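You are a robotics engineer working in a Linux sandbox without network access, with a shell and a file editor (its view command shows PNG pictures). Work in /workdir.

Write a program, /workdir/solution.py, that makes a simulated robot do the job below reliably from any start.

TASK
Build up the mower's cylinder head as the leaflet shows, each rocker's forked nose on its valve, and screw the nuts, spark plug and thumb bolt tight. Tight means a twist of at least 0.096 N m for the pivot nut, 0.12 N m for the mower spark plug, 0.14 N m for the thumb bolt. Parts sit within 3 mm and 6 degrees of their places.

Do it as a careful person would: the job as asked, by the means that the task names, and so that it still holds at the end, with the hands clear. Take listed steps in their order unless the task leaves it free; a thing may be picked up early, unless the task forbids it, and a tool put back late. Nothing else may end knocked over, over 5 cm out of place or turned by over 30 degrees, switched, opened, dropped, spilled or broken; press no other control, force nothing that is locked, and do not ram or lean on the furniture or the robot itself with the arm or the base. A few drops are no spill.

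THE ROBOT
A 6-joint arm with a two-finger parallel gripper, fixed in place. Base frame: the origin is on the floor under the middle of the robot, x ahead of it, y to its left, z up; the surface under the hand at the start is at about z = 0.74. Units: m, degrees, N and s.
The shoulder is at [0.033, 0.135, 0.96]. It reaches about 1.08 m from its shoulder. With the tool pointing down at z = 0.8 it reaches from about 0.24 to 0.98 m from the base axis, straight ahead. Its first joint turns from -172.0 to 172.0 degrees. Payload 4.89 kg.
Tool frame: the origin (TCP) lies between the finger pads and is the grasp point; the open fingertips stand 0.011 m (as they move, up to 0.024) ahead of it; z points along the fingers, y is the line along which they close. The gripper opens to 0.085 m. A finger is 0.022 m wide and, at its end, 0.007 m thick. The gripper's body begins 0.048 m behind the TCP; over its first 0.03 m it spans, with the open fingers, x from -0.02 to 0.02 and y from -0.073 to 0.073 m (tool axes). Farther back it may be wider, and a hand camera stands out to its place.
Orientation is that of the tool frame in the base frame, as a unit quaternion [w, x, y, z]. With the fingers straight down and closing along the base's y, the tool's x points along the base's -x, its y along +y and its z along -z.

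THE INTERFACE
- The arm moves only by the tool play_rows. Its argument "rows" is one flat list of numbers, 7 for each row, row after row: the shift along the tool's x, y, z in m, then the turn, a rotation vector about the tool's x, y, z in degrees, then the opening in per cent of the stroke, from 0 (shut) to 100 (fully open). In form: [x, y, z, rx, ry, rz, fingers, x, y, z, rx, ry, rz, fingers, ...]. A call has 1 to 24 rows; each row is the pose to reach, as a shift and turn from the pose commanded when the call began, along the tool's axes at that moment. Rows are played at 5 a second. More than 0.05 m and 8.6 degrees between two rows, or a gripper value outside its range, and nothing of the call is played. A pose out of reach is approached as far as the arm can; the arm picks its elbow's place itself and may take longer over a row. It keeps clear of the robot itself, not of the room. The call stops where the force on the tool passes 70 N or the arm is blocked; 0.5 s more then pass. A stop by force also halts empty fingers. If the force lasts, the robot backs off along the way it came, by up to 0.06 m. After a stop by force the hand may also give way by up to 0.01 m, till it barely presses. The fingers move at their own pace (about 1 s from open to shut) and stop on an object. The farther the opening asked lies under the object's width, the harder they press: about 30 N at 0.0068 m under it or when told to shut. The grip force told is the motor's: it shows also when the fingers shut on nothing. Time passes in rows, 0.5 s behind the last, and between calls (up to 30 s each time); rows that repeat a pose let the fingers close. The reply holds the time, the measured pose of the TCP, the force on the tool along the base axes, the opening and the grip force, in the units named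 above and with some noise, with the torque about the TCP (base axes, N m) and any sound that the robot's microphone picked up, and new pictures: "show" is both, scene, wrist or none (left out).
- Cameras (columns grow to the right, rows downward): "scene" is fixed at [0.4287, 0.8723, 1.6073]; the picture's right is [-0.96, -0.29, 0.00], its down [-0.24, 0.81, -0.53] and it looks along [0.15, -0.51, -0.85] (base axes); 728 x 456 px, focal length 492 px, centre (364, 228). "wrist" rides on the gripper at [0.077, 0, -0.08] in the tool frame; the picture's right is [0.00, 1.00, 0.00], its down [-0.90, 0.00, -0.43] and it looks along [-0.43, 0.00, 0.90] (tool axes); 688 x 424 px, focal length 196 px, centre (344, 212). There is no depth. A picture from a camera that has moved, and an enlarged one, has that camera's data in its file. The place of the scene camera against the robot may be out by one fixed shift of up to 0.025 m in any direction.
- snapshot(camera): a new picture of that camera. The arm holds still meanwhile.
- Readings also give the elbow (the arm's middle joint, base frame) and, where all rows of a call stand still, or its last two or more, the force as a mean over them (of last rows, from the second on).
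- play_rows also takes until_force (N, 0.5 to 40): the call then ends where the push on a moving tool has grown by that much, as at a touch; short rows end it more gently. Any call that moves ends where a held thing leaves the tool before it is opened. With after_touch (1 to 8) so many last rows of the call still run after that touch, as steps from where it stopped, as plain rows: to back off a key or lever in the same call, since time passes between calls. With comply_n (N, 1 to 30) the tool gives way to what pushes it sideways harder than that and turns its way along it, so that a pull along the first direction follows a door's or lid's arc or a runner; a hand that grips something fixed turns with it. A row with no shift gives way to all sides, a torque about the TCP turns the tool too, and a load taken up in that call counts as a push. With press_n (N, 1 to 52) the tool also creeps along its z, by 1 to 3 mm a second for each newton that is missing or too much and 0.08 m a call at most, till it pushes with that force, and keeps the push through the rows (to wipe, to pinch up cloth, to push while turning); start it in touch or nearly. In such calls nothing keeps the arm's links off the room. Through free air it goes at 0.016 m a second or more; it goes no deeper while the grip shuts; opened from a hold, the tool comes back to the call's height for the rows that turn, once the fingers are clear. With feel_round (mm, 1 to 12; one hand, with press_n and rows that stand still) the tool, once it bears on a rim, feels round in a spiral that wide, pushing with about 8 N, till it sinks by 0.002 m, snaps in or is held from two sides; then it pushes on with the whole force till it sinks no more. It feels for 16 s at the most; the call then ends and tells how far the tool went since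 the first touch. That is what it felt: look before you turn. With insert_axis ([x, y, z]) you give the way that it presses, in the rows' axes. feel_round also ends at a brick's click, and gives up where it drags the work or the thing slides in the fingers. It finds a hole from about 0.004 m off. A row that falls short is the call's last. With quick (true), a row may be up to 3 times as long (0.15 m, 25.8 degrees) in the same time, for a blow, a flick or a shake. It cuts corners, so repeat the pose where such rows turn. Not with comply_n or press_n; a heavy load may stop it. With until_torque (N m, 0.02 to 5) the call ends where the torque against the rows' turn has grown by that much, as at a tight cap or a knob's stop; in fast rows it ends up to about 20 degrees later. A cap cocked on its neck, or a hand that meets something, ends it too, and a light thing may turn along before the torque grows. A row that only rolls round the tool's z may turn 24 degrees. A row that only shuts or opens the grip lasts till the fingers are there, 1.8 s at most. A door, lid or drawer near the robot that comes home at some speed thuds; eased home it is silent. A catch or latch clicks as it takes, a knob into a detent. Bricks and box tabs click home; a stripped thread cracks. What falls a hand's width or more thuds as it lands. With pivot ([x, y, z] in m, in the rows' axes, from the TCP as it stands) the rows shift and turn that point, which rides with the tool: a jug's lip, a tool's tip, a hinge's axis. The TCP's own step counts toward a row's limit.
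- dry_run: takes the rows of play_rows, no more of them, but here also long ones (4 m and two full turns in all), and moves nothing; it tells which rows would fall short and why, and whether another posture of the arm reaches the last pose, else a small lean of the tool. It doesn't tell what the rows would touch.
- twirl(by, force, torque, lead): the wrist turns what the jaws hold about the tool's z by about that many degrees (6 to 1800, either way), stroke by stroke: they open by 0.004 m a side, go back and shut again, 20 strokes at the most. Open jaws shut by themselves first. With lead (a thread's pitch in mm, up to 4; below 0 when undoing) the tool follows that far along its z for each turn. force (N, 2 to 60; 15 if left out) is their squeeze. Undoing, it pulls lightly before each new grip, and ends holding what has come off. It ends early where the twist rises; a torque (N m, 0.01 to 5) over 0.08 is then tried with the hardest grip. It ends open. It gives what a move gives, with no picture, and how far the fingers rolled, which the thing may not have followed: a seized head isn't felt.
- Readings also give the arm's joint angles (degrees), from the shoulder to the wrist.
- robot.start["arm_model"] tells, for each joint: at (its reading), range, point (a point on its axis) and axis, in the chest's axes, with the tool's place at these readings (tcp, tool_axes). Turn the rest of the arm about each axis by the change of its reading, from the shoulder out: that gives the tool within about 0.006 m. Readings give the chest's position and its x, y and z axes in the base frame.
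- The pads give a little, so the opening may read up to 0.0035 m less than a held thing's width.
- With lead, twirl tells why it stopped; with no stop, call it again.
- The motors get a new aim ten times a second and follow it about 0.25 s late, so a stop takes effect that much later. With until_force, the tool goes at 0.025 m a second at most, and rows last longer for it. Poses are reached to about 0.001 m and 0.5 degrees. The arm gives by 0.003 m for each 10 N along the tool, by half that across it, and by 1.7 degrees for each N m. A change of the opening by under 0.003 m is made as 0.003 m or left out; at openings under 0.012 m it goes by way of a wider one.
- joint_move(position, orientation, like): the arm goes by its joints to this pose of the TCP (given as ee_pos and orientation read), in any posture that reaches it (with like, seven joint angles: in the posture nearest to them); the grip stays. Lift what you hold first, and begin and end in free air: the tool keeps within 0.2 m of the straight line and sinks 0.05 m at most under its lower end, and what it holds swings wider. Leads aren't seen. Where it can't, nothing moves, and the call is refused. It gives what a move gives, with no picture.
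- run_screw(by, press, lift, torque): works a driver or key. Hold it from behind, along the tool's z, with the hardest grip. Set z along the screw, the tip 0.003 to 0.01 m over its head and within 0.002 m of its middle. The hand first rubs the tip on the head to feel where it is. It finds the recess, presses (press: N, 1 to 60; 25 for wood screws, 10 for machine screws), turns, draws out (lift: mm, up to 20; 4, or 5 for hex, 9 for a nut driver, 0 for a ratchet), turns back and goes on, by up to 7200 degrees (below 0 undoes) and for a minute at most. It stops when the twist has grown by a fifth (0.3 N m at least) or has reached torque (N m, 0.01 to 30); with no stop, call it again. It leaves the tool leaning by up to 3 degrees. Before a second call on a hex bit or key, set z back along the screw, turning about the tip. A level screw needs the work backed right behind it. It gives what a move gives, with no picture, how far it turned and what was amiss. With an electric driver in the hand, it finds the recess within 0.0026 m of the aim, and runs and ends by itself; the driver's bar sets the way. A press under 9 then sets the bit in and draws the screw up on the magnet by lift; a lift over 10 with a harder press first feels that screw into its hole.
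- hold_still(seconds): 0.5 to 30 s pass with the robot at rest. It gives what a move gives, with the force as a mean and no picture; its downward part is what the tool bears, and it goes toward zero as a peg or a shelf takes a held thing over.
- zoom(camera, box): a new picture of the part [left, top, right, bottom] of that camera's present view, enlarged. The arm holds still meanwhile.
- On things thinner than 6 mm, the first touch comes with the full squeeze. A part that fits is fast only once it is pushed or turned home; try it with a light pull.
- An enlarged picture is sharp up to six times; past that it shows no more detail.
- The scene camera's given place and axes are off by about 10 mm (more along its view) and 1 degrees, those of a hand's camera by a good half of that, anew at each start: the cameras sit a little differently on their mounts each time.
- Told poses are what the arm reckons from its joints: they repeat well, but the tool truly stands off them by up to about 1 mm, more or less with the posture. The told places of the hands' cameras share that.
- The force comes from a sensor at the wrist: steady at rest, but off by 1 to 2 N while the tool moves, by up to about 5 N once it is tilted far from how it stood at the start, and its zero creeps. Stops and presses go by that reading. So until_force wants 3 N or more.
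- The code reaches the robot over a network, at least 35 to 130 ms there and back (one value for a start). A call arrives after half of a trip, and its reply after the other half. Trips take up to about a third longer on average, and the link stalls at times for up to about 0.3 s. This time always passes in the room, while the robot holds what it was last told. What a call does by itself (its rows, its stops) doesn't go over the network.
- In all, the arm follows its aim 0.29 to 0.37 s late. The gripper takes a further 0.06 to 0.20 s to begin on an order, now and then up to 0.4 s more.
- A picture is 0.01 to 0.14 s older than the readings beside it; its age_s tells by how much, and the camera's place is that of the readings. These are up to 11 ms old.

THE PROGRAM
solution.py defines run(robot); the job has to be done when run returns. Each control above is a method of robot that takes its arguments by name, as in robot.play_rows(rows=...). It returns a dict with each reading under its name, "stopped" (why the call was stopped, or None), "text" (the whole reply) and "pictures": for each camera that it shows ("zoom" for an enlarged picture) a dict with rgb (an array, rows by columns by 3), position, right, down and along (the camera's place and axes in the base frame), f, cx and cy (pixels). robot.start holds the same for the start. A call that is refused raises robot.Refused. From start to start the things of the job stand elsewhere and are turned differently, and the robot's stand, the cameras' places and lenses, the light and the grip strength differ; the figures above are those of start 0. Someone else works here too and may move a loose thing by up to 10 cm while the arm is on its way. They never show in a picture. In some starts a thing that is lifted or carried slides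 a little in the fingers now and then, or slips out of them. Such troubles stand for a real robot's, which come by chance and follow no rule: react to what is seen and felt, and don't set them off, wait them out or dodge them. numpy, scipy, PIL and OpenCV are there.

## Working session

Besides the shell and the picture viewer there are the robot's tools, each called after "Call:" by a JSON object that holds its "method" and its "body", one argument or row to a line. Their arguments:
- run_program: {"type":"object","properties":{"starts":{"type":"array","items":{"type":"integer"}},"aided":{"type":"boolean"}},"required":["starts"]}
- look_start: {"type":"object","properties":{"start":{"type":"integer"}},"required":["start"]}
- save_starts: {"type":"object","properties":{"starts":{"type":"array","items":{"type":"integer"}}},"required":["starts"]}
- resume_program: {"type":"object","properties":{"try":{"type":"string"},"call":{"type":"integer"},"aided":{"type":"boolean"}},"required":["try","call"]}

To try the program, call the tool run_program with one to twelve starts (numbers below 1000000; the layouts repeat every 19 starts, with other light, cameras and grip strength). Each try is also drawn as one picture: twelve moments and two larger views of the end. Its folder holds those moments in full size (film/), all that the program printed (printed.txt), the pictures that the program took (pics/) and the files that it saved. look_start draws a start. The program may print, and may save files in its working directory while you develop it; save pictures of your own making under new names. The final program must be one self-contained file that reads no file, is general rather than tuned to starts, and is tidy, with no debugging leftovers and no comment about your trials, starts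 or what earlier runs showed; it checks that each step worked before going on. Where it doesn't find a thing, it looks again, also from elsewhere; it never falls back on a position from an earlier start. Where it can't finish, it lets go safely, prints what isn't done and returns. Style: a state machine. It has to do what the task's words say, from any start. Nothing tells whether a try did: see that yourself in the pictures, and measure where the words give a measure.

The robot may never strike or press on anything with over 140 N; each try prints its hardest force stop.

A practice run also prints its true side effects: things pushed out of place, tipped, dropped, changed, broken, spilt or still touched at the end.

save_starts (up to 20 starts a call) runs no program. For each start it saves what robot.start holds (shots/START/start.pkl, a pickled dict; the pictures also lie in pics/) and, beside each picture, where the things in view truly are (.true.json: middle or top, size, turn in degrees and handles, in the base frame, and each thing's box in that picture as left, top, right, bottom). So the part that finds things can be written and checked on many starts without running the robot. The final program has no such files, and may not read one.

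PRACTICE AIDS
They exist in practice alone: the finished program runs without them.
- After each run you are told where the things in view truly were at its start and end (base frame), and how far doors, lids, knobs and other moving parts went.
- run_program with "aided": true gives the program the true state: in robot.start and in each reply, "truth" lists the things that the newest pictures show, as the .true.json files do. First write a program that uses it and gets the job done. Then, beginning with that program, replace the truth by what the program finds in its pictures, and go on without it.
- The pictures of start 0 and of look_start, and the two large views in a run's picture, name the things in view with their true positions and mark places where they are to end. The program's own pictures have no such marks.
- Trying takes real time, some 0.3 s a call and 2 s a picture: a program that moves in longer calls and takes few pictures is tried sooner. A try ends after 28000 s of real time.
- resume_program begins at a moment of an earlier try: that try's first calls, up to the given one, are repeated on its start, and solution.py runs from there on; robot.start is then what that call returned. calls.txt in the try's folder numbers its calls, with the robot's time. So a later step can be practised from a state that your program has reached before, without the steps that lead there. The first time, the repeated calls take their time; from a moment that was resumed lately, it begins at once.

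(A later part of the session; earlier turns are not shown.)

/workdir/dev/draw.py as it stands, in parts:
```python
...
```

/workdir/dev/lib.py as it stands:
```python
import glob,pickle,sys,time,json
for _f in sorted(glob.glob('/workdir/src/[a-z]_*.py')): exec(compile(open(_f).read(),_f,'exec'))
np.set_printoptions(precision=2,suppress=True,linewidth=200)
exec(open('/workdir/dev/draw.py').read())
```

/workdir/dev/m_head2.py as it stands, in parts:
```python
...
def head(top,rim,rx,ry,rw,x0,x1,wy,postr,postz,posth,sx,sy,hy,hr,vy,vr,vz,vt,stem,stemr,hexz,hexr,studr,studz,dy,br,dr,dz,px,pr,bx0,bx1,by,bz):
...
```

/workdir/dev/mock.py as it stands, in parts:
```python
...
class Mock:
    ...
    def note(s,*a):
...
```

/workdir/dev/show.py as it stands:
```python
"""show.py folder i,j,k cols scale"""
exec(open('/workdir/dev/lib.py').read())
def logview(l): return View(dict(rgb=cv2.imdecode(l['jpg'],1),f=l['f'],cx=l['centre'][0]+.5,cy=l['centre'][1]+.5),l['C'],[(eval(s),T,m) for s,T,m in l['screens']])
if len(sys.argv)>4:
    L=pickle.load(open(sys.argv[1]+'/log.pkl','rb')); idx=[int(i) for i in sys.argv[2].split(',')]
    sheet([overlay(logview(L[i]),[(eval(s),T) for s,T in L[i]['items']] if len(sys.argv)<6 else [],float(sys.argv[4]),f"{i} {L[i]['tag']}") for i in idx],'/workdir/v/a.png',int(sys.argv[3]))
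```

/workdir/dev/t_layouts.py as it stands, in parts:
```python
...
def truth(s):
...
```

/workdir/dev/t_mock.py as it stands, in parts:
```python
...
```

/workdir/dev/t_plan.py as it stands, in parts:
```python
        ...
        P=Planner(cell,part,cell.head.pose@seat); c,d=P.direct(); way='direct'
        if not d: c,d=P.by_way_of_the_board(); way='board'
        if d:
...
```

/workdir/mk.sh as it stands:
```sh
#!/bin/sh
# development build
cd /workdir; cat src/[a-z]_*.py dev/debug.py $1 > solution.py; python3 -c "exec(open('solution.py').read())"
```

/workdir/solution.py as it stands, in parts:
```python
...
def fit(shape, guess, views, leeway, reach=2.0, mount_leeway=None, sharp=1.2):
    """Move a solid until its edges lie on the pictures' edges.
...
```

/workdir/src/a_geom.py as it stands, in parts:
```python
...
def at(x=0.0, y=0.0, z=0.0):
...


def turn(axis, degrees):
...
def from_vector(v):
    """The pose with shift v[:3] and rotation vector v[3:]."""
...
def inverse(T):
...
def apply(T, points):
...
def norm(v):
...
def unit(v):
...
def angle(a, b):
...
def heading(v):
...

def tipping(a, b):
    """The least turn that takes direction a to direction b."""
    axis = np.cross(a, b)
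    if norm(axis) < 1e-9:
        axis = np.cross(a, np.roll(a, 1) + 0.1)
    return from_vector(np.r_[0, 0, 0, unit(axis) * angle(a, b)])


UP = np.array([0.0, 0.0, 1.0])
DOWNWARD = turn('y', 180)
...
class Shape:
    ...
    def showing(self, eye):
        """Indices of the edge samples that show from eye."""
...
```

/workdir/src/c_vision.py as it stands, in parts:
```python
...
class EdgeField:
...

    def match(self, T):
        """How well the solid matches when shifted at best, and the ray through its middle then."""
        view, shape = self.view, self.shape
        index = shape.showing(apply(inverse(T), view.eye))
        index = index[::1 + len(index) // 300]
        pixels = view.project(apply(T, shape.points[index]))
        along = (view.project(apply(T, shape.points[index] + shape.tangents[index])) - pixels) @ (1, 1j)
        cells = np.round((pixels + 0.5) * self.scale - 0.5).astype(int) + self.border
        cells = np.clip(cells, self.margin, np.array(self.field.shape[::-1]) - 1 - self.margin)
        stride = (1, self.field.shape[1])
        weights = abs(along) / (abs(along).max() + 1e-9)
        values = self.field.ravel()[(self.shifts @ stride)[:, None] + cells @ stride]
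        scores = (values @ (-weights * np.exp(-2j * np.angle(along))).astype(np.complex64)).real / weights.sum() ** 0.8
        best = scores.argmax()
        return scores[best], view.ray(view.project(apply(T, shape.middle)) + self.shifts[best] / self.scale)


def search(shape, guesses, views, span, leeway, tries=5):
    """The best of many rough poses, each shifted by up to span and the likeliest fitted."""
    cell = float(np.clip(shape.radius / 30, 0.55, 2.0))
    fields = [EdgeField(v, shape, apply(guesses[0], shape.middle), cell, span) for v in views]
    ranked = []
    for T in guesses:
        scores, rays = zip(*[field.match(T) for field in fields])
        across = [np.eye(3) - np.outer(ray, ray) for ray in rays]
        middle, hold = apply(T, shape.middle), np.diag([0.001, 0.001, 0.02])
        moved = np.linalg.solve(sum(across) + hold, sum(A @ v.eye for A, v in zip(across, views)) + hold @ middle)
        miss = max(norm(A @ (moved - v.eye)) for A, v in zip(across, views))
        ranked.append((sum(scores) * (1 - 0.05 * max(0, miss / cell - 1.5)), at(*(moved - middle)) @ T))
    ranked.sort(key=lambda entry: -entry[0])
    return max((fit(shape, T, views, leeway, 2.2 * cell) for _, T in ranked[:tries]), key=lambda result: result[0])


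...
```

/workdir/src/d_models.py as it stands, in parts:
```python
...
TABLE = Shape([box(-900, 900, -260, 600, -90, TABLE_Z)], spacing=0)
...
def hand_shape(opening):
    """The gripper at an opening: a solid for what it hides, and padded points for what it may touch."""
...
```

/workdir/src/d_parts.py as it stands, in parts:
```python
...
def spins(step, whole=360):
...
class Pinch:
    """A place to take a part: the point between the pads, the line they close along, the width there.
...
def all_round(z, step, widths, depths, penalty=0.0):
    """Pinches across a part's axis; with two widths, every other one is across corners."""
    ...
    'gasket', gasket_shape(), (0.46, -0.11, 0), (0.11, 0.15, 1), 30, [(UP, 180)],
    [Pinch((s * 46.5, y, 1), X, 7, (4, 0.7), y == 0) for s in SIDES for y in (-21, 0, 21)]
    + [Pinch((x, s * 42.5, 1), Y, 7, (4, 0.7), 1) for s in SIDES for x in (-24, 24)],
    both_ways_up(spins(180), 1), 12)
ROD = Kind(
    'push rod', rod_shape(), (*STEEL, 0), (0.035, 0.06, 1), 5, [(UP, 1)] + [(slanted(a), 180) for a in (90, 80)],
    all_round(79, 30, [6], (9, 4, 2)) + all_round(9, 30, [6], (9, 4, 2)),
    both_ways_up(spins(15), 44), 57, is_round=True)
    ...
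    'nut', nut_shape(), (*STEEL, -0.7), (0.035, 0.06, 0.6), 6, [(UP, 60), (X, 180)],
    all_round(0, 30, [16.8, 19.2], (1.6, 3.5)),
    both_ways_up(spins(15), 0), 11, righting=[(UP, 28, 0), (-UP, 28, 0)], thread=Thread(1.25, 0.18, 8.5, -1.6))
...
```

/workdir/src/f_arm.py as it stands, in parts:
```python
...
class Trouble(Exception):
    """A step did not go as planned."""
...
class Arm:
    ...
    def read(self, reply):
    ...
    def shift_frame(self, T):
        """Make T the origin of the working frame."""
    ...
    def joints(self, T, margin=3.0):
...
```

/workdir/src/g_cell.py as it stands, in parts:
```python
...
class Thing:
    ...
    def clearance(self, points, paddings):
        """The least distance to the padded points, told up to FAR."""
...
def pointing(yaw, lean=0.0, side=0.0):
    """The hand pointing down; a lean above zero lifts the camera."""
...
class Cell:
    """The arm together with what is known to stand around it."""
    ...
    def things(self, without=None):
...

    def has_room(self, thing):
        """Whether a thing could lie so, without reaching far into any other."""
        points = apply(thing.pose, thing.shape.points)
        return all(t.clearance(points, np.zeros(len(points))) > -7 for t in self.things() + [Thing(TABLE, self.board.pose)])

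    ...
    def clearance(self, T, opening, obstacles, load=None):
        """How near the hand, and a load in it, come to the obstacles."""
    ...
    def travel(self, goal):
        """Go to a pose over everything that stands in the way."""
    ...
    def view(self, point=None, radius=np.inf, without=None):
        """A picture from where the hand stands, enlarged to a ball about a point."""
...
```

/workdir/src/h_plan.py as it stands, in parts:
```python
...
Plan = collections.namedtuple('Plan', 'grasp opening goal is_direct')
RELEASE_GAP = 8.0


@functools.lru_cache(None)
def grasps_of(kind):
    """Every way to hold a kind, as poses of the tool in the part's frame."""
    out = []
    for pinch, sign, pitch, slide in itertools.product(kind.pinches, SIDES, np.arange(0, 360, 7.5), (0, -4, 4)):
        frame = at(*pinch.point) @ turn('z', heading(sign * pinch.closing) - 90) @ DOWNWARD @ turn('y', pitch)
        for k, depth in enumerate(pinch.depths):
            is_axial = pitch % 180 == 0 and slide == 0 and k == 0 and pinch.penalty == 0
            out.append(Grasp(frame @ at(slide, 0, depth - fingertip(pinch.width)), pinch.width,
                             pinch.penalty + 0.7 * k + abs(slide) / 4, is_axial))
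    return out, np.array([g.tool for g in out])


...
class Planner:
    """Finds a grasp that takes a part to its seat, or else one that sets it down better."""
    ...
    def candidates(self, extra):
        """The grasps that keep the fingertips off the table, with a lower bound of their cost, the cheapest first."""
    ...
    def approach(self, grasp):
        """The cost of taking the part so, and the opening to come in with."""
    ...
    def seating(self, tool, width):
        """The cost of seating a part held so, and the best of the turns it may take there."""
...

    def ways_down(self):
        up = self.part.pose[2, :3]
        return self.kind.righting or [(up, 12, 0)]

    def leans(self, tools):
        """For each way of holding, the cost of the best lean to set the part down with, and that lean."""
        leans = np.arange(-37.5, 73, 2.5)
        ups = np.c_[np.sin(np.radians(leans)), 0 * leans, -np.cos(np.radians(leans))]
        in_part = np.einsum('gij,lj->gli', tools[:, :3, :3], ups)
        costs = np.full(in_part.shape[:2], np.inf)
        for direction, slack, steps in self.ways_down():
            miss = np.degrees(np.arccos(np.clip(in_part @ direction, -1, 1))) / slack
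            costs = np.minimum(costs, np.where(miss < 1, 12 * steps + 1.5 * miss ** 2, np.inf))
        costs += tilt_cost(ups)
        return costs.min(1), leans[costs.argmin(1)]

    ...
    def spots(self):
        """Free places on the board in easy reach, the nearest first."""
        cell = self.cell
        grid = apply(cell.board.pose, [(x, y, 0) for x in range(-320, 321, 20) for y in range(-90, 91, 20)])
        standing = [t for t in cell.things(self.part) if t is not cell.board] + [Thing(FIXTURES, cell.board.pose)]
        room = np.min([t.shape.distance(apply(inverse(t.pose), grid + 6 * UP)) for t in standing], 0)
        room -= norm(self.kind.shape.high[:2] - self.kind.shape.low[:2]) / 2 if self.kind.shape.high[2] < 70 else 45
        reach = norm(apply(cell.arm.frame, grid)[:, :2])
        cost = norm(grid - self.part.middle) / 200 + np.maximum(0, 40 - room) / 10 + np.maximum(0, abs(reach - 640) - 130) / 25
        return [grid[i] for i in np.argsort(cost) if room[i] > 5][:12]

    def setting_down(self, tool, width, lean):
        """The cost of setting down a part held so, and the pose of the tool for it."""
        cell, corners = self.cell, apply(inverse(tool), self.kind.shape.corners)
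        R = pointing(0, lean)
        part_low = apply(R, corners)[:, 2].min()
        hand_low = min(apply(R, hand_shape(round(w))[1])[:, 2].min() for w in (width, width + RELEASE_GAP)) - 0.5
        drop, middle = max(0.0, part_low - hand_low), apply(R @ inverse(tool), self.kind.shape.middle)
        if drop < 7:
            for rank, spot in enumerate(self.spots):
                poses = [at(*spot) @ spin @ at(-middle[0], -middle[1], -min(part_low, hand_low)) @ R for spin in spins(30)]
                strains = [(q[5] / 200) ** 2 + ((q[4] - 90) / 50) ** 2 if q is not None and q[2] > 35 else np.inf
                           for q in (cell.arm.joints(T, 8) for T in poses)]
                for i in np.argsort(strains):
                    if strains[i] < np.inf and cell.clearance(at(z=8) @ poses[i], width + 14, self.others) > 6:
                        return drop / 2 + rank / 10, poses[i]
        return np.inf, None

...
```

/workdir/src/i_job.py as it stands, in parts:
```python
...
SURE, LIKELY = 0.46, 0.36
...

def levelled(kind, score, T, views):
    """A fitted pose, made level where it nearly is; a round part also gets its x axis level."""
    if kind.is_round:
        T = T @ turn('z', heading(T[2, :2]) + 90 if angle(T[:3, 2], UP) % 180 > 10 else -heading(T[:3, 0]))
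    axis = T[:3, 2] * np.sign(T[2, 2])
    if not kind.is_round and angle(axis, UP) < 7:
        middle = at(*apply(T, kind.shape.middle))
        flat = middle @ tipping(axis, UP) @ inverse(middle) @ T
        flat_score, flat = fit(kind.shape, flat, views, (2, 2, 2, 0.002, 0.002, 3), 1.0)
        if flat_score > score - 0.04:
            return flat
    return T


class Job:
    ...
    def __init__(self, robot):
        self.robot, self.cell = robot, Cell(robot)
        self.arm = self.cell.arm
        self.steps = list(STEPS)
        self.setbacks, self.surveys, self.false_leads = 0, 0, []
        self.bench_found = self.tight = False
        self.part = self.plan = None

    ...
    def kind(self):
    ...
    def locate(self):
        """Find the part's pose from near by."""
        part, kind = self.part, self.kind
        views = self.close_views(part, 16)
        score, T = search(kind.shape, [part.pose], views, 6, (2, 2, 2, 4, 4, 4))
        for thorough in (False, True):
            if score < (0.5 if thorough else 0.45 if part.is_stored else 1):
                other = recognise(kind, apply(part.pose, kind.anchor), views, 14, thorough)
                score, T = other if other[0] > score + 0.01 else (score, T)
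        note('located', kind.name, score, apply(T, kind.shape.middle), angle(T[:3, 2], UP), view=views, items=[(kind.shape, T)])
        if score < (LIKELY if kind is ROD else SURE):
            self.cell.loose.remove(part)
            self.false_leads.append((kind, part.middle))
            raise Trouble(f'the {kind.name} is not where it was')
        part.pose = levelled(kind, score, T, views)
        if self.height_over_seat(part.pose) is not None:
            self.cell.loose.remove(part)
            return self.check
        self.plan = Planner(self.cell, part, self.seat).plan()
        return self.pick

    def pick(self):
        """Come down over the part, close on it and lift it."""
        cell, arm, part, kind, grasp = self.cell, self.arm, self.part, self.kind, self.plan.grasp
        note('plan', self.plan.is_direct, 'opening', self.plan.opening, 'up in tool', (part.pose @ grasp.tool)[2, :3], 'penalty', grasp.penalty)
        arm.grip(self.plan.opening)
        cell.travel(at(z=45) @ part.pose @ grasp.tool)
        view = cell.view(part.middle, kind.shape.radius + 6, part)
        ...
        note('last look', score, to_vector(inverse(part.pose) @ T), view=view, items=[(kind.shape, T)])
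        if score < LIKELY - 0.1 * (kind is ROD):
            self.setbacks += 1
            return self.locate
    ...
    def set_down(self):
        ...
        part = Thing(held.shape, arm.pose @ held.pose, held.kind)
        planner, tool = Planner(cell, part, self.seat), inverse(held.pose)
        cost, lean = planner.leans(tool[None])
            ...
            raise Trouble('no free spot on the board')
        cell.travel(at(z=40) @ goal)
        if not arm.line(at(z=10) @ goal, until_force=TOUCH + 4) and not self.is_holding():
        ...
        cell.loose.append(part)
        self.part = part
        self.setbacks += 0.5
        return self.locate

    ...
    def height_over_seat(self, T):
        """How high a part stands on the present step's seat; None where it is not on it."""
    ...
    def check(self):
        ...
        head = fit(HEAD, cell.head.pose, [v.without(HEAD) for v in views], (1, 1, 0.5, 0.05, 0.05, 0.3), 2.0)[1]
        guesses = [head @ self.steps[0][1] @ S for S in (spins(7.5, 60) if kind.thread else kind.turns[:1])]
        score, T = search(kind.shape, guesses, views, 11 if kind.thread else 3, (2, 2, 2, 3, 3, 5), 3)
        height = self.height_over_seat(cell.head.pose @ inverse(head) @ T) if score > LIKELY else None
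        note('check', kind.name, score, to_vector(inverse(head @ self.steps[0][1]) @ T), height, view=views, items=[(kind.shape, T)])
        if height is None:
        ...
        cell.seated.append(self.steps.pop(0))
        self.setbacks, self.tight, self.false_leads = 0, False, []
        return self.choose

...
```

```bash
cd /workdir && cat > /tmp/p.py <<'E'
exec(open('/workdir/dev/lib.py').read()); exec(open('/workdir/dev/debug.py').read()); exec(open('/workdir/dev/mock.py').read())
KIND=dict(gasket=GASKET,rod=ROD,rocker=ROCKER,nut=NUT,plug=PLUG,cover=COVER,bolt=BOLT)
m=Mock(2); cell=Cell(m); cell.arm.shift_frame(m.B)
cell.loose=[Thing(KIND[b.name].shape,inverse(m.B)@b.T,KIND[b.name]) for b in m.bodies]
part=cell.loose[0]; P=Planner(cell,part,cell.head.pose@STEPS[0][1])
for b,g in P.candidates(0)[:10]:
    T=part.pose@g.tool
    print(round(b,2),g.tool[:3,3],P.approach(g),[round(cell.clearance(T,21,[o]),1) for o in P.others+[part]],P.seating(g.tool,g.width)[0])
for L in (0,1):
    m=Mock(L)
    for b in m.bodies:
        if b.name in('nut','bolt','rocker'): T=inverse(m.B)@b.T; print(L,b.name,apply(T,b.S.middle),'axis',T[:3,2],'base',apply(b.T,b.S.middle))
E
python3 /tmp/p.py
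```

```text
0.0 [46.5  21.   20.96] (np.float64(0.05062500000000064), 21) [12.0, 12.0, 12.0, np.float64(3.1), 12.0, 12.0, 12.0, 12.0, 12.0, 12.0, 12.0, 12.0, 12.0, 12.0, np.float64(7.0)] inf
0.0 [-46.5   21.    20.96] (np.float64(0.05062500000000064), 21) [12.0, 12.0, 12.0, np.float64(3.1), 12.0, 12.0, 12.0, 12.0, 12.0, 12.0, 12.0, 12.0, 12.0, 12.0, np.float64(7.0)] inf
0.0 [46.5  21.   20.96] (np.float64(0.05062500000000064), 21) [12.0, 12.0, 12.0, np.float64(3.1), 12.0, 12.0, 12.0, 12.0, 12.0, 12.0, 12.0, 12.0, 12.0, 12.0, np.float64(7.0)] inf
0.0 [-46.5   21.    20.96] (np.float64(0.05062500000000064), 21) [12.0, 12.0, 12.0, np.float64(3.1), 12.0, 12.0, 12.0, 12.0, 12.0, 12.0, 12.0, 12.0, 12.0, 12.0, np.float64(7.0)] inf
0.0 [-46.5  -21.    20.96] (np.float64(0.05062500000000004), 21) [12.0, 12.0, 12.0, np.float64(3.1), 12.0, 12.0, 12.0, 12.0, 12.0, 12.0, 12.0, 12.0, 12.0, 12.0, np.float64(7.0)] inf
0.0 [-46.5  -21.    20.96] (np.float64(0.05062500000000044), 21) [12.0, 12.0, 12.0, np.float64(3.1), 12.0, 12.0, 12.0, 12.0, 12.0, 12.0, 12.0, 12.0, 12.0, 12.0, np.float64(7.0)] inf
0.0 [ 46.5  -21.    20.96] (np.float64(0.05062500000000004), 21) [12.0, 12.0, 12.0, np.float64(3.1), 12.0, 12.0, 12.0, 12.0, 12.0, 12.0, 12.0, 12.0, 12.0, 12.0, np.float64(7.0)] inf
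0.0 [ 46.5  -21.    20.96] (np.float64(0.05062500000000044), 21) [12.0, 12.0, 12.0, np.float64(3.1), 12.0, 12.0, 12.0, 12.0, 12.0, 12.0, 12.0, 12.0, 12.0, 12.0, np.float64(7.0)] inf
0.03 [-46.5   18.39  20.79] (np.float64(0.10681414747438825), 21) [12.0, 12.0, 12.0, np.float64(2.7), 12.0, 12.0, 12.0, 12.0, 12.0, 12.0, 12.0, 12.0, 12.0, 12.0, np.float64(6.6)] inf
0.03 [-46.5  -18.39  20.79] (np.float64(0.10681414747438767), 21) [12.0, 12.0, 12.0, np.float64(2.7), 12.0, 12.0, 12.0, 12.0, 12.0, 12.0, 12.0, 12.0, 12.0, 12.0, np.float64(6.6)] inf
0 rocker [-346.  -29.    6.] axis [0. 0. 1.] base [613. 696. 758.]
0 rocker [  11. -130.    6.] axis [0. 0. 1.] base [512. 339. 758.]
0 nut [-124. -105.    6.] axis [0. 0. 1.] base [537. 474. 758.]
0 nut [-37.   148.    -3.67] axis [0.1  0.99 0.  ] base [790.   387.   748.33]
0 bolt [ 159.   -133.      3.17] axis [-0.78 -0.63 -0.03] base [509.   191.   755.17]
1 rocker [-331.  -88.    6.] axis [0. 0. 1.] base [554. 531. 758.]
1 rocker [-159.   -158.     -5.55] axis [-0.   -0.05 -1.  ] base [484.   359.   746.45]
1 nut [  -2.   -152.     -3.67] axis [0.41 0.91 0.  ] base [490.   202.   748.33]
1 nut [-125.    145.     -3.67] axis [-1.  0.  0.] base [787.   325.   748.33]
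1 bolt [163.   -11.     9.26] axis [-0.25  0.95  0.17] base [631.    37.   761.26]
```

```bash
cd /workdir && python3 - <<'E'
import re
def sub(path, old, new, n=1):
    s=open(path).read(); assert s.count(old)>=1, (path, old); open(path,'w').write(s.replace(old,new) if n==0 else s.replace(old,new,n))
open('/workdir/dev/ed.py','w').write('''def sub(path, old, new, n=1):
    path='/workdir/'+path
    s=open(path).read(); assert s.count(old)>=1, (path, old); open(path,'w').write(s.replace(old,new) if n==0 else s.replace(old,new,n))
def cut(path, a, b, new):
    """replace from the start of a up to (not including) b"""
    path='/workdir/'+path
    s=open(path).read(); i=s.index(a); j=s.index(b,i+1) if b else len(s); open(path,'w').write(s[:i]+new+s[j:])
''')
exec(open('/workdir/dev/ed.py').read())
sub('src/d_parts.py','X, 7, (4, 0.7), y == 0)','X, 7, (3, 1.8), y == 0)')
sub('src/d_parts.py','Y, 7, (4, 0.7), 1)','Y, 7, (3, 1.8), 1)')
sub('src/d_parts.py','all_round(0, 30, [16.8, 19.2], (1.6, 3.5)),','all_round(0, 30, [16.8, 19.2], (1.6, 3.5)) + [Pinch((0, 0, 0), UP, 12.7, (5, 2), 1)],')
sub('src/h_plan.py',"""        frame = at(*pinch.point) @ turn('z', heading(sign * pinch.closing) - 90) @ DOWNWARD @ turn('y', pitch)
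""","""        frame = at(*pinch.point) @ tipping(Y, sign * pinch.closing, UP) @ DOWNWARD @ turn('y', pitch)
""")
cut('src/a_geom.py','def tipping(a, b):','UP = np','''def tipping(a, b, across=None):
    """The least turn that takes direction a to direction b; between opposites it is about across."""
    axis = np.cross(a, b)
    if norm(axis) < 1e-9:
        axis = np.cross(a, np.roll(a, 1) + 0.1) if across is None else across
    return from_vector(np.r_[0, 0, 0, unit(axis) * angle(a, b)])


''')
cut('src/h_plan.py','    def ways_down(self):','    def leans','''    def ways_down(self):
        """The directions that may point up when the part is set down: better ones, or the present one."""
        return [*self.kind.righting, (self.part.pose[2, :3], 12, 2 if self.kind.righting else 0)]

''')
cut('src/h_plan.py','    def setting_down(',None,'''    def resting_places(self, tool, width, lean):
        """Poses of the tool that set down a part held so, each with its cost."""
        cell, corners = self.cell, apply(inverse(tool), self.kind.shape.corners)
        R = pointing(0, lean)
        part_low = apply(R, corners)[:, 2].min()
        hand_low = min(apply(R, hand_shape(round(w))[1])[:, 2].min() for w in (width, width + RELEASE_GAP)) - 0.5
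        drop, middle = max(0.0, part_low - hand_low), apply(R @ inverse(tool), self.kind.shape.middle)
        for rank, spot in enumerate(self.spots if drop < 7 else []):
            poses = [at(*spot) @ spin @ at(-middle[0], -middle[1], -min(part_low, hand_low)) @ R for spin in spins(45)]
            strains = [(q[5] / 200) ** 2 + ((q[4] - 90) / 50) ** 2 if q is not None and q[2] > 35 else np.inf
                       for q in (cell.arm.joints(T, 8) for T in poses)]
            for i in np.argsort(strains):
                if strains[i] < np.inf and cell.clearance(at(z=8) @ poses[i], width + 14, self.others) > 6:
                    yield drop / 2 + rank / 10, poses[i]

    def by_way_of_the_board(self):
        def finish(grasp):
            return next(self.resting_places(grasp.tool, grasp.width, self.leans(grasp.tool[None])[1][0]), (np.inf, None))
        return self.best(self.leans(grasps_of(self.kind)[1])[0], finish)

    def settled(self, T):
        """How the part comes to lie when it is let go in this pose."""
        up = min((way[0] for way in self.ways_down()), key=lambda direction: angle(direction, T[2, :3]))
        middle = at(*apply(T, self.kind.shape.middle))
        T = middle @ tipping(T[:3, :3] @ up, UP) @ inverse(middle) @ T
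        return at(z=-apply(T, self.kind.shape.corners)[:, 2].min()) @ T

    def putting_down(self, tool, width):
        """The pose of the tool that sets down a part held so, where it is best taken up again."""
        cost, lean = self.leans(tool[None])
        places = (place for lean in [*lean[cost < np.inf], 0, 30, 60, -25] for place in self.resting_places(tool, width, lean))
        best = (np.inf, None)
        for k, (_, T) in enumerate(itertools.islice(places, 16)):
            later = Planner(self.cell, Thing(self.kind.shape, self.settled(T @ inverse(tool)), self.kind), self.seat)
            cost = later.direct()[0]
            cost = min(99.0, later.by_way_of_the_board()[0]) if cost == np.inf else cost
            best = (cost, T) if cost < best[0] else best
            if best[0] < AWKWARD - 2 + 1.5 * k * (k > 5):
                break
        if best[1] is None:
            raise Trouble('no free spot on the board')
        return best[1]

    def plan(self, was_moved):
        """Go straight to the seat, unless that is awkward and the part has not been laid better yet."""
        cost, direct = self.direct()
        indirect = self.by_way_of_the_board()[1] if cost == np.inf or cost > AWKWARD and not was_moved else None
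        if not direct and not indirect:
            raise Trouble(f'no way to take the {self.kind.name}')
        return Plan(*(indirect or direct), not indirect)
''')
sub('src/h_plan.py','RELEASE_GAP = 8.0\n','RELEASE_GAP = 8.0\nAWKWARD = 6.5\n')
sub('src/h_plan.py',"return [grid[i] for i in np.argsort(cost) if room[i] > 5][:12]","""spots = []
        for i in np.argsort(cost):
            if room[i] > 5 and all(norm(grid[i] - spot) > 50 for spot in spots):
                spots.append(grid[i])
        return spots[:8]""")
cut('src/i_job.py',"        planner, tool = Planner(cell, part, self.seat), inverse(held.pose)","        cell.travel(at(z=40) @ goal)","""        goal = Planner(cell, part, self.seat).putting_down(inverse(held.pose), arm.width)
""")
sub('src/i_job.py',"Planner(self.cell, part, self.seat).plan()","Planner(self.cell, part, self.seat).plan(self.was_moved)")
sub('src/i_job.py',"self.bench_found = self.tight = False","self.bench_found = self.tight = self.was_moved = False")
sub('src/i_job.py',"        self.part = part\n        self.setbacks += 0.5\n","        self.part, self.was_moved = part, True\n        self.setbacks += 0.5\n")
sub('src/i_job.py',"self.setbacks, self.tight, self.false_leads = 0, False, []","self.setbacks, self.tight, self.was_moved, self.false_leads = 0, False, False, []")
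# screens in the coarse match when there are few guesses
sub('src/c_vision.py','''    def match(self, T):''','''    def match(self, T, screened):''')
sub('src/c_vision.py','''        index = shape.showing(apply(inverse(T), view.eye))
        index = index[::1 + len(index) // 300]
''','''        index = view.showing(shape, T) if screened else []
        if len(index) < 20:
            index = shape.showing(apply(inverse(T), view.eye))
        index = index[::1 + len(index) // 300]
''')
sub('src/c_vision.py','field.match(T) for','field.match(T, span < 12 and len(guesses) < 25) for')
sub('src/i_job.py',"""        if score < (LIKELY if kind is ROD else SURE):
            self.cell.loose.remove(part)
""","""        is_placed = self.height_over_seat(T) is not None or part.is_stored and norm(apply(T, kind.shape.middle) - part.middle) < 8
        if score < (LIKELY if kind is ROD else SURE) or not (is_placed or self.cell.has_room(Thing(kind.shape, T), part)):
            self.cell.loose.remove(part)
""")
sub('src/g_cell.py',"def has_room(self, thing):","def has_room(self, thing, without=None):")
sub('src/g_cell.py',"for t in self.things() + [Thing(TABLE, self.board.pose)])","for t in self.things(without) + [Thing(TABLE, self.board.pose)])")
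s=open('/workdir/dev/t_plan.py').read()
s=s.replace("if not d: c,d=","if c>AWKWARD: c,d=")
open('/workdir/dev/t_plan.py','w').write(s)
E
python3 dev/t_plan.py 0 1 | grep -v "push rod\|plug"; time python3 dev/t_mock.py 2 2>&1 | cut -c1-170 | tail -90
```

```text
layout 0
  gasket     direct cost 2.21 pen 0.7 w 7 open 21 tcp [ 46.5 -26.7  22.4] pick [-15   0] put [-15   0] room 2.6 2.4 3.4s
  rocker     direct cost 0.25 pen 0.0 w 17.9 open 32 tcp [-0.  -0.  25.4] pick [0 0] put [0 0] room 2.0 7.2 0.2s
  rocker     direct cost 0.25 pen 0.0 w 17.9 open 32 tcp [-0.  -0.  25.4] pick [0 0] put [0 0] room 2.0 7.2 0.0s
   nut NO PLAN
  nut        direct cost 0.00 pen 0.0 w 16.8 open 31 tcp [-0.  -0.  22.3] pick [0 0] put [0 0] room 5.2 5.6 0.0s
  cover      direct cost 0.08 pen 0.0 w 42.2 open 56 tcp [ 0.  -0.  75.9] pick [0 0] put [0 0] room 12.0 12.0 0.2s
  thumb bolt board cost 1.96 pen 1.4 w 27.8 open 42 tcp [-20.9   0.   69.7] pick [-2  0] put [-3  0] room 1.0 11.9 1.5s
layout 1
  gasket     direct cost 2.20 pen 0.7 w 7 open 21 tcp [-46.5  26.7  22.4] pick [-15   0] put [-15   0] room 2.6 2.4 3.2s
  rocker     board cost 20.46 pen 5.4 w 58.3 open 72 tcp [-11.3   3.7  -8.1] pick [-35   0] put [50  0] room 2.5 1.8 0.7s
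  rocker     direct cost 0.24 pen 0.0 w 17.9 open 32 tcp [-0.  -0.  25.4] pick [0 0] put [0 0] room 2.0 7.2 0.0s
  nut        board cost 26.02 pen 2.0 w 12.7 open 27 tcp [-19.  -4.   0.] pick [0 0] put [0 0] room 3.5 3.5 0.9s
  nut        board cost 4.67 pen 1.5 w 19.2 open 33 tcp [-17.7   0.  -13.6] pick [37  0] put [-33   0] room 1.1 1.9 0.2s
  cover      direct cost 0.11 pen 0.0 w 42.2 open 56 tcp [ 0.  -0.  75.9] pick [0 0] put [0 0] room 12.0 12.0 0.0s
  thumb bolt board cost 1.67 pen 0.0 w 27.8 open 42 tcp [-15.9   0.   60.5] pick [40  0] put [37  0] room 2.6 4.3 2.1s
  . located push rod 0.82 [ 191.64 -114.49   46.95] 2.75 #19
  . plan True opening 20 up in tool [ 0.05  0.01 -1.  ] penalty 0.0
  . last look 0.69 [ 0.18 -0.03 -0.   -0.   -0.    0.03] #21
  . gripped 6.09 6 short 0.37
  . hold 0.83 [ 0.55 -0.17 -0.03 -0.12 -0.42 -0.  ] 0.69 [ 0.36 -8.78  1.27 -5.14 -0.32  0.03] #22
  . hold 0.79 [-0.04 -0.36 -0.05 -0.27  0.01  0.  ] 0.47 [-13.45 -41.05  16.62 -36.85   4.85  -1.53] #23
  . head 0.83 [-0.06 -0.05  0.04 -0.02  0.    0.  ] #24
  . lowered 3.41 ride 0.0 [ 0.07 -0.07] [0. 0. 0.]
  . hold 0.77 [-0.02 -0.22 -0.01 -0.16  0.02  0.  ] 0.77 [ 0.03 -6.29  0.59 -3.83 -0.02 -0.04] #25
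  . head 0.84 [-0.    0.02 -0.12 -0.01 -0.03 -0.01] #26
  . lowered -0.03 ride 0.0 [-0.01 -0.  ] [0. 0. 0.]
  . check push rod 0.42 [-1.45 -2.   -2.93 -0.5   0.49 -0.87] None #27
  . located push rod 0.28 [-70.04 -15.95  66.33] 0.71 #29
locate: the push rod is not where it was
[recover] push rod
[survey] push rod
  . surveyed cover 0.54 [296.92  39.88  32.02] 0.07
  . surveyed thumb bolt 0.63 [ 387.02 -123.24    9.4 ] 81.37
  . surveyed rocker 0.8 [-364.92 -117.03    5.99] 0.67
  . surveyed rocker 0.79 [ -17.1  -153.02    6.11] 1.24
  . surveyed nut 0.78 [-250.   -116.97    6.18] 0.89
  . surveyed nut 0.74 [142.03 -14.05   6.08] 0.6
  . surveyed push rod 0.44 [278.37  90.1   40.9 ] 89.88
[choose] push rod
  . located push rod 0.89 [279.93  84.57  12.29] 98.51 #31
locate: no way to take the push rod
[recover] push rod
[survey] push rod
  . surveyed cover 0.54 [296.95  40.01  32.12] 0.04
  . surveyed thumb bolt 0.62 [ 387.01 -124.14    8.96] 79.94
  . surveyed rocker 0.82 [-364.83 -117.14    5.96] 1.01
  . surveyed rocker 0.81 [ -16.96 -152.94    6.01] 0.95
  . surveyed nut 0.81 [-249.9  -117.04    6.11] 0.4
  . surveyed nut 0.78 [142.09 -14.11   6.22] 0.8
[choose] push rod
choose: no push rod to be seen
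[recover] push rod
[survey] push rod
  . surveyed cover 0.62 [297.03  40.04  31.9 ] 0.03
  . surveyed thumb bolt 0.67 [ 387.1  -124.14    9.03] 79.86
  . surveyed rocker 0.82 [ -16.96 -152.89    5.87] 0.91
  . surveyed rocker 0.68 [-364.75 -117.08    6.36] 2.83
  . surveyed nut 0.82 [-249.99 -117.05    6.09] 0.69
  . surveyed nut 0.76 [142.07 -14.04   6.26] 0.52
[choose] push rod
choose: no push rod to be seen
[recover] push rod
[survey] push rod
  . surveyed cover 0.54 [296.91  39.88  32.01] 0.04
  . surveyed thumb bolt 0.63 [ 386.99 -123.27    9.4 ] 81.35
  . surveyed rocker 0.8 [-364.92 -117.01    6.  ] 0.58
  . surveyed rocker 0.78 [ -17.15 -153.01    6.13] 1.18
  . surveyed nut 0.79 [-249.99 -117.01    6.15] 0.74
  . surveyed nut 0.74 [142.03 -14.07   6.09] 0.4
  . surveyed push rod 0.44 [278.38  90.11  40.87] 89.98
  . surveyed push rod 0.36 [ 214.55 -196.62   71.57] 80.88
[choose] push rod
  . located push rod 0.15 [ 214.3  -201.56   74.94] 80.4 #33
locate: the push rod is not where it was
[recover] push rod
[survey] push rod
  . surveyed cover 0.54 [296.98  40.02  32.05] 0.04
  . surveyed thumb bolt 0.39 [-357.41  -89.72   -6.01] 76.06
  . surveyed rocker 0.81 [ -16.96 -152.95    5.99] 0.96
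  . surveyed rocker 0.55 [-220.36  -29.24    7.32] 71.93
  . surveyed nut 0.81 [-249.89 -117.03    6.12] 0.49
  . surveyed nut 0.79 [142.08 -14.06   6.2 ] 0.52
[choose] push rod
choose: no push rod to be seen
[recover] push rod
[survey] push rod
  . surveyed cover 0.62 [297.03  40.04  31.91] 0.03
  . surveyed thumb bolt 0.67 [ 387.08 -124.13    8.98] 79.83
  . surveyed rocker 0.82 [ -16.95 -152.89    5.87] 1.0
  . surveyed rocker 0.69 [-364.76 -117.07    6.21] 2.24
  . surveyed nut 0.82 [-249.98 -117.05    6.1 ] 0.7
  . surveyed nut 0.76 [142.06 -14.04   6.24] 0.55
[choose] push rod
choose: no push rod to be seen
[finish] push rod
not done: push rod
not done: push rod
not done: rocker
not done: rocker
not done: nut
not done: nut
not done: spark plug
not done: cover
not done: thumb bolt
2 LEFT ['plug', 'rocker', 'rocker', 'cover', 'nut', 'nut', 'bolt'] 172s calls 199 pics 110 [] []
real	2m52.302s
user	4m36.999s
sys	0m1.055s
```

```bash
cd /workdir && python3 dev/show.py v 27,28,25,26 2 0.8 && grep -n "def putting_down" src/h_plan.py
```

```text
167:    def putting_down(self, tool, width):
```

View /workdir/v/a.png

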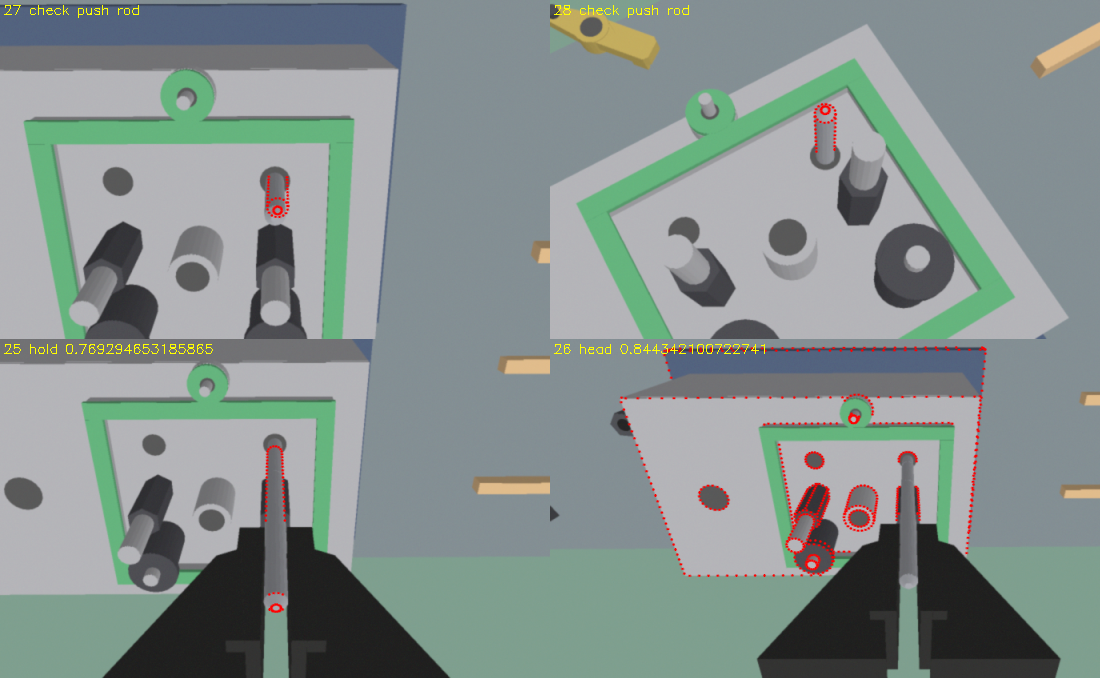

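```bash
cd /workdir && python3 - <<'E'
exec(open('/workdir/dev/ed.py').read())
sub('src/d_parts.py','UP, 12.7, (5, 2), 1)','UP, 12.7, (5, 1, -4.5), 1)')
cut('src/i_job.py',"        guesses = [head @ self.steps[0][1] @ S for S in (spins(7.5, 60)","        note('check'","""        expected = head @ self.steps[0][1]
        if kind.thread:
            score, T = search(kind.shape, [expected @ S for S in spins(7.5, 60)], views, 11, (2, 2, 2, 3, 3, 5), 3)
        else:
            score, T = fit(kind.shape, expected, views, (1, 1, 1, 1.5, 1.5, 3), 1.0 if kind is ROD else 2.5)
        height = self.height_over_seat(cell.head.pose @ inverse(head) @ T) if score > least_score(kind) else None
""")
sub('src/i_job.py',"def levelled(","""def least_score(kind):
    \"\"\"The share of its edges that a part must show where it is expected; a bright, thin rod shows few.\"\"\"
    return LIKELY - 0.1 * (kind is ROD)


def levelled(""")
sub('src/i_job.py',"if score < LIKELY - 0.1 * (kind is ROD):","if score < least_score(kind):")
E
python3 dev/t_plan.py 0 | grep nut; timeout 500 python3 dev/t_mock.py 2 2>&1 | cut -c1-150 | grep -v "hold\|head\|last look\|gripped\|surveyed" | tail -70
```

```text
   nut NO PLAN
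  nut        direct cost 0.00 pen 0.0 w 16.8 open 31 tcp [-0.  -0.  22.3] pick [0 0] put [0 0] room 5.2 5.6 0.0s
  . plan True opening 31.9 up in tool [ 0.  0. -1.] penalty 0.0
  . lowered 0.44 ride 0.0 [ 0.04 -0.01] [0. 0. 0.]
  . check rocker 0.84 [0.01 0.17 0.01 0.24 0.01 0.08] 0.01 #31
done: rocker
[choose] rocker
  . located rocker 0.83 [-364.99 -116.99    6.02] 0.12 #33
  . plan True opening 31.9 up in tool [-0.  0. -1.] penalty 0.0
  . lowered 0.48 ride 0.0 [-0.   -0.14] [0. 0. 0.]
  . check rocker 0.83 [ 0.03  0.17 -0.01  0.24  0.17 -0.04] -0.01 #39
done: rocker
[choose] nut
  . located nut 0.87 [142.01 -13.98   6.05] 0.1 #41
  . plan True opening 30.8 up in tool [-0. -0. -1.] penalty 0.0
  . lowered 8.76 ride 8.5 [0.05 0.02] [0. 0. 0.]
  . twirl {'stopped': None, 'time': 317.89999999999594, 'fingers rolled': 1000.0} 
  . twirled False hand 5.33 seen 0.91 [-0.11  0.01  5.36] #47
  . twirl {'stopped': None, 'time': 378.7999999999959, 'fingers rolled': 1000.0} 
  . twirled False hand 1.87 seen 0.89 [-0.11  0.03  1.89] #48
  . twirl {'stopped': 'the twist at the wrist rose to the torque asked for', 'time': 439.6999999999959, 'fingers rolled': np.float64(535.2914099617992
  . twirled True hand -0.02 seen 0.86 [-0.12  0.04  0.02] #49
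  . check nut 0.91 [-0.02  0.13  0.07  0.   -0.02 59.78] 0.07 #50
done: nut
[choose] nut
  . located nut 0.88 [-250.01 -116.99    6.04] 0.1 #52
  . plan True opening 30.8 up in tool [ 0.  0. -1.] penalty 0.0
  . lowered 8.74 ride 8.5 [-0.05 -0.08] [0. 0. 0.]
  . twirl {'stopped': None, 'time': 535.6999999999946, 'fingers rolled': 1000.0} 
  . twirled False hand 5.27 seen 0.92 [-0.04 -0.07  5.22] #58
  . twirl {'stopped': None, 'time': 596.5999999999947, 'fingers rolled': 1000.0} 
  . twirled False hand 1.78 seen 0.89 [-0.04 -0.05  1.72] #59
  . twirl {'stopped': 'the twist at the wrist rose to the torque asked for', 'time': 657.4999999999948, 'fingers rolled': np.float64(504.1164077311441
  . twirled True hand 0.02 seen 0.86 [-0.04 -0.17  0.11] #60
  . check nut 0.91 [-0.01  0.05 -0.01 -0.17  0.08 60.04] -0.01 #61
done: nut
[choose] spark plug
  . located spark plug 0.79 [ 247.   -116.     54.05] 0.05 #63
  . plan True opening 35 up in tool [-0.  0. -1.] penalty 0.0
  . lowered 10.49 ride 10.5 [-0.01  0.02] [0. 0. 0.]
  . twirl {'stopped': None, 'time': 755.3000000000006, 'fingers rolled': 1000.0} 
  . twirled False hand 7.07 seen 0.66 [-0.06 -1.02  8.35] #69
  . twirl {'stopped': None, 'time': 816.2000000000007, 'fingers rolled': 1000.0} 
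  . twirled False hand 3.64 seen 0.75 [-0.03 -0.    3.52] #70
  . twirl {'stopped': None, 'time': 877.1000000000008, 'fingers rolled': 1000.0} 
  . twirled False hand 0.2 seen 0.81 [-0.03  0.01  0.02] #71
  . twirl {'stopped': 'the twist at the wrist rose to the torque asked for', 'time': 938.0000000000009, 'fingers rolled': np.float64(34.75015666508989
  . twirled True hand 0.05 seen 0.77 [-0.03  0.04 -0.08] #72
  . check spark plug 0.79 [ 0.    0.04  0.02 -0.06  0.01 59.76] 0.02 #73
done: spark plug
[choose] cover
  . located cover 0.6 [297.02  39.95  32.09] 0.01 #75
  . plan True opening 56.2 up in tool [-0. -0. -1.] penalty 0.0
  . lowered 0.11 ride 0.0 [0.05 0.05] [0. 0. 0.]
  . check cover 0.56 [-0.02 -0.01 -0.1  -0.08  0.07  0.04] -0.1 #81
done: cover
[choose] thumb bolt
  . located thumb bolt 0.75 [ 386.97 -124.1     8.89] 79.9 #83
  . plan True opening 41.8 up in tool [ 0.84 -0.   -0.54] penalty 0.0
  . lowered 7.0 ride 7.0 [-0.   -0.04] [0. 0. 0.]
  . check thumb bolt 0.78 [-0.11  0.62  6.86  0.31 -0.02 44.97] 6.86 #89
  . twirl {'stopped': None, 'time': 1097.800000000017, 'fingers rolled': 1000.0} 
  . twirled False hand 3.44 seen 0.84 [-0.03 -0.04  3.74] #91
  . twirl {'stopped': None, 'time': 1158.700000000017, 'fingers rolled': 1000.0} 
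  . twirled False hand -0.02 seen 0.85 [-0.06  0.01  0.21] #92
  . twirl {'stopped': 'the twist at the wrist rose to the torque asked for', 'time': 1219.6000000000172, 'fingers rolled': np.float64(16.0000000001600
  . twirled True hand -0.13 seen 0.85 [-0.07 -0.09  0.16] #93
  . check thumb bolt 0.72 [ 0.03  0.38 -0.16  0.11  0.02  0.12] -0.16 #94
done: thumb bolt
[choose] 
[finish] 
2 ok [] 71s calls 296 pics 111 [] []
```

```bash
cd /workdir && ./mk.sh
```

```text
(no output)
```

Call:
{"method": "run_program", "body": {
  "starts": [21]
}}

```text
start 21: the program ran to its end; ended at 877 s after 582 calls; force stops 0; side effects: none; picture: runs/011_start21/film.png
truly, at the start (base frame, m): cover gasket middle [0.627, 0.4, 0.762], turned -90.0 degrees; push rod middle [0.504, -0.015, 0.799], turned -90.0 degrees; rocker arm middle [0.501, 0.497, 0.758], turned 162.0 degrees; push rod middle [0.504, -0.061, 0.799], turned -90.0 degrees; rocker arm middle [0.465, 0.149, 0.758], turned -52.0 degrees; valve cover middle [0.658, -0.165, 0.784], turned -161.0 degrees; pivot nut middle [0.501, 0.382, 0.758], turned -71.0 degrees; pivot nut middle [0.604, -0.01, 0.758], turned 114.0 degrees; mower spark plug middle [0.502, -0.115, 0.806], turned -90.0 degrees; thumb bolt middle [0.494, -0.255, 0.749], turned -98.0 degrees; mower cylinder head middle [0.627, 0.142, 0.815], turned -90.0 degrees; engine board middle [0.592, 0.15, 0.761], turned -90.0 degrees
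truly, at the end (base frame, m): cover gasket middle [0.627, 0.17, 0.837], turned 90.0 degrees; push rod middle [0.602, 0.196, 0.817], turned 62.0 degrees; rocker arm middle [0.501, 0.497, 0.758], turned 162.0 degrees; push rod middle [0.631, -0.033, 0.755], turned -86.0 degrees; rocker arm middle [0.465, 0.149, 0.758], turned -52.0 degrees; valve cover middle [0.658, -0.165, 0.784], turned -161.0 degrees; pivot nut middle [0.501, 0.382, 0.758], turned -71.0 degrees; pivot nut middle [0.604, -0.01, 0.758], turned 114.0 degrees; mower spark plug middle [0.502, -0.115, 0.806], turned -90.0 degrees; thumb bolt middle [0.494, -0.255, 0.749], turned -98.0 degrees; mower cylinder head middle [0.627, 0.142, 0.815], turned -90.0 degrees; engine board middle [0.592, 0.15, 0.761], turned -90.0 degrees; engine leaflet middle [0.869, 0.048, 0.873], turned -88.0 degrees
0, -110.0]}
[survey] push rod
  ! t 799.1 None {"joints allow a turn about the tool's z of": [240.0, -110.0]}
  ! t 803.4 None {"joints allow a turn about the tool's z of": [150.0, -200.0]}
  ! t 805.8 None {"joints allow a turn about the tool's z of": [140.0, -200.0]}
  . picture: still moving 0.43
  ! t 810.2 None {"joints allow a turn about the tool's z of": [160.0, -180.0]}
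  ! t 813.0 None {"joints allow a turn about the tool's z of": [160.0, -180.0]}
  ! t 815.8 None {"joints allow a turn about the tool's z of": [180.0, -160.0]}
  ! t 818.6 None {"joints allow a turn about the tool's z of": [180.0, -160.0]}
  ! t 821.5 None {"joints allow a turn about the tool's z of": [210.0, -140.0]}
  ! t 824.5 None {"joints allow a turn about the tool's z of": [200.0, -140.0]}
  . surveyed cover 0.8 [325.35  59.52  33.94] 0.41
  ! t 833.7 None {"joints allow a turn about the tool's z of": [170.0, -180.0]}
  . picture: still moving 0.41
  . surveyed thumb bolt 0.55 [ 407.48 -109.53   -0.7 ] 80.45
  . surveyed rocker 0.77 [-344.02  -62.68    6.7 ] 0.22
  . surveyed rocker 0.68 [   1.97 -116.85    7.29] 0.59
  . surveyed nut 0.78 [-228.59  -68.62    7.52] 0.54
  . surveyed nut 0.72 [168.29  13.66   7.11] 1.08
  . surveyed push rod 0.6 [-76.41  34.23  69.68] 89.03
[choose] push rod
  ! t 845.3 None {"joints allow a turn about the tool's z of": [170.0, -170.0]}
  . picture: still moving 0.35
  ! t 850.0 None {"joints allow a turn about the tool's z of": [120.0, -220.0]}
  . picture: still moving 0.43
  . located push rod 0.44 [-72.97  32.6   71.19] 78.02 #56
  . plan True opening 20 up in tool [-0.13 -0.49 -0.86] penalty 1.4
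  ! t 858.7 None {"joints allow a turn about the tool's z of": [120.0, -220.0]}
  ! t 861.5 None {"joints allow a turn about the tool's z of": [160.0, -180.0]}
  . picture: still moving 0.4
  . last look 0.14 [-0.19 -0.04 -0.18  0.   -0.    0.  ] #58
  ! t 865.1 None {"joints allow a turn about the tool's z of": [160.0, -180.0]}
  ! t 868.1 None {"joints allow a turn about the tool's z of": [130.0, -210.0]}
  ! t 871.4 None {"joints allow a turn about the tool's z of": [100.0, -240.0]}
  . picture: still moving 0.36
  . located push rod 0.43 [-58.28  32.21  72.34] 97.46 #59
locate: the push rod is not where it was
[finish] push rod
  ! t 876.8 None {"joints allow a turn about the tool's z of": [100.0, -240.0]}
not done: push rod
not done: rocker
not done: rocker
not done: nut
not done: nut
not done: spark plug
not done: cover
not done: thumb bolt
```

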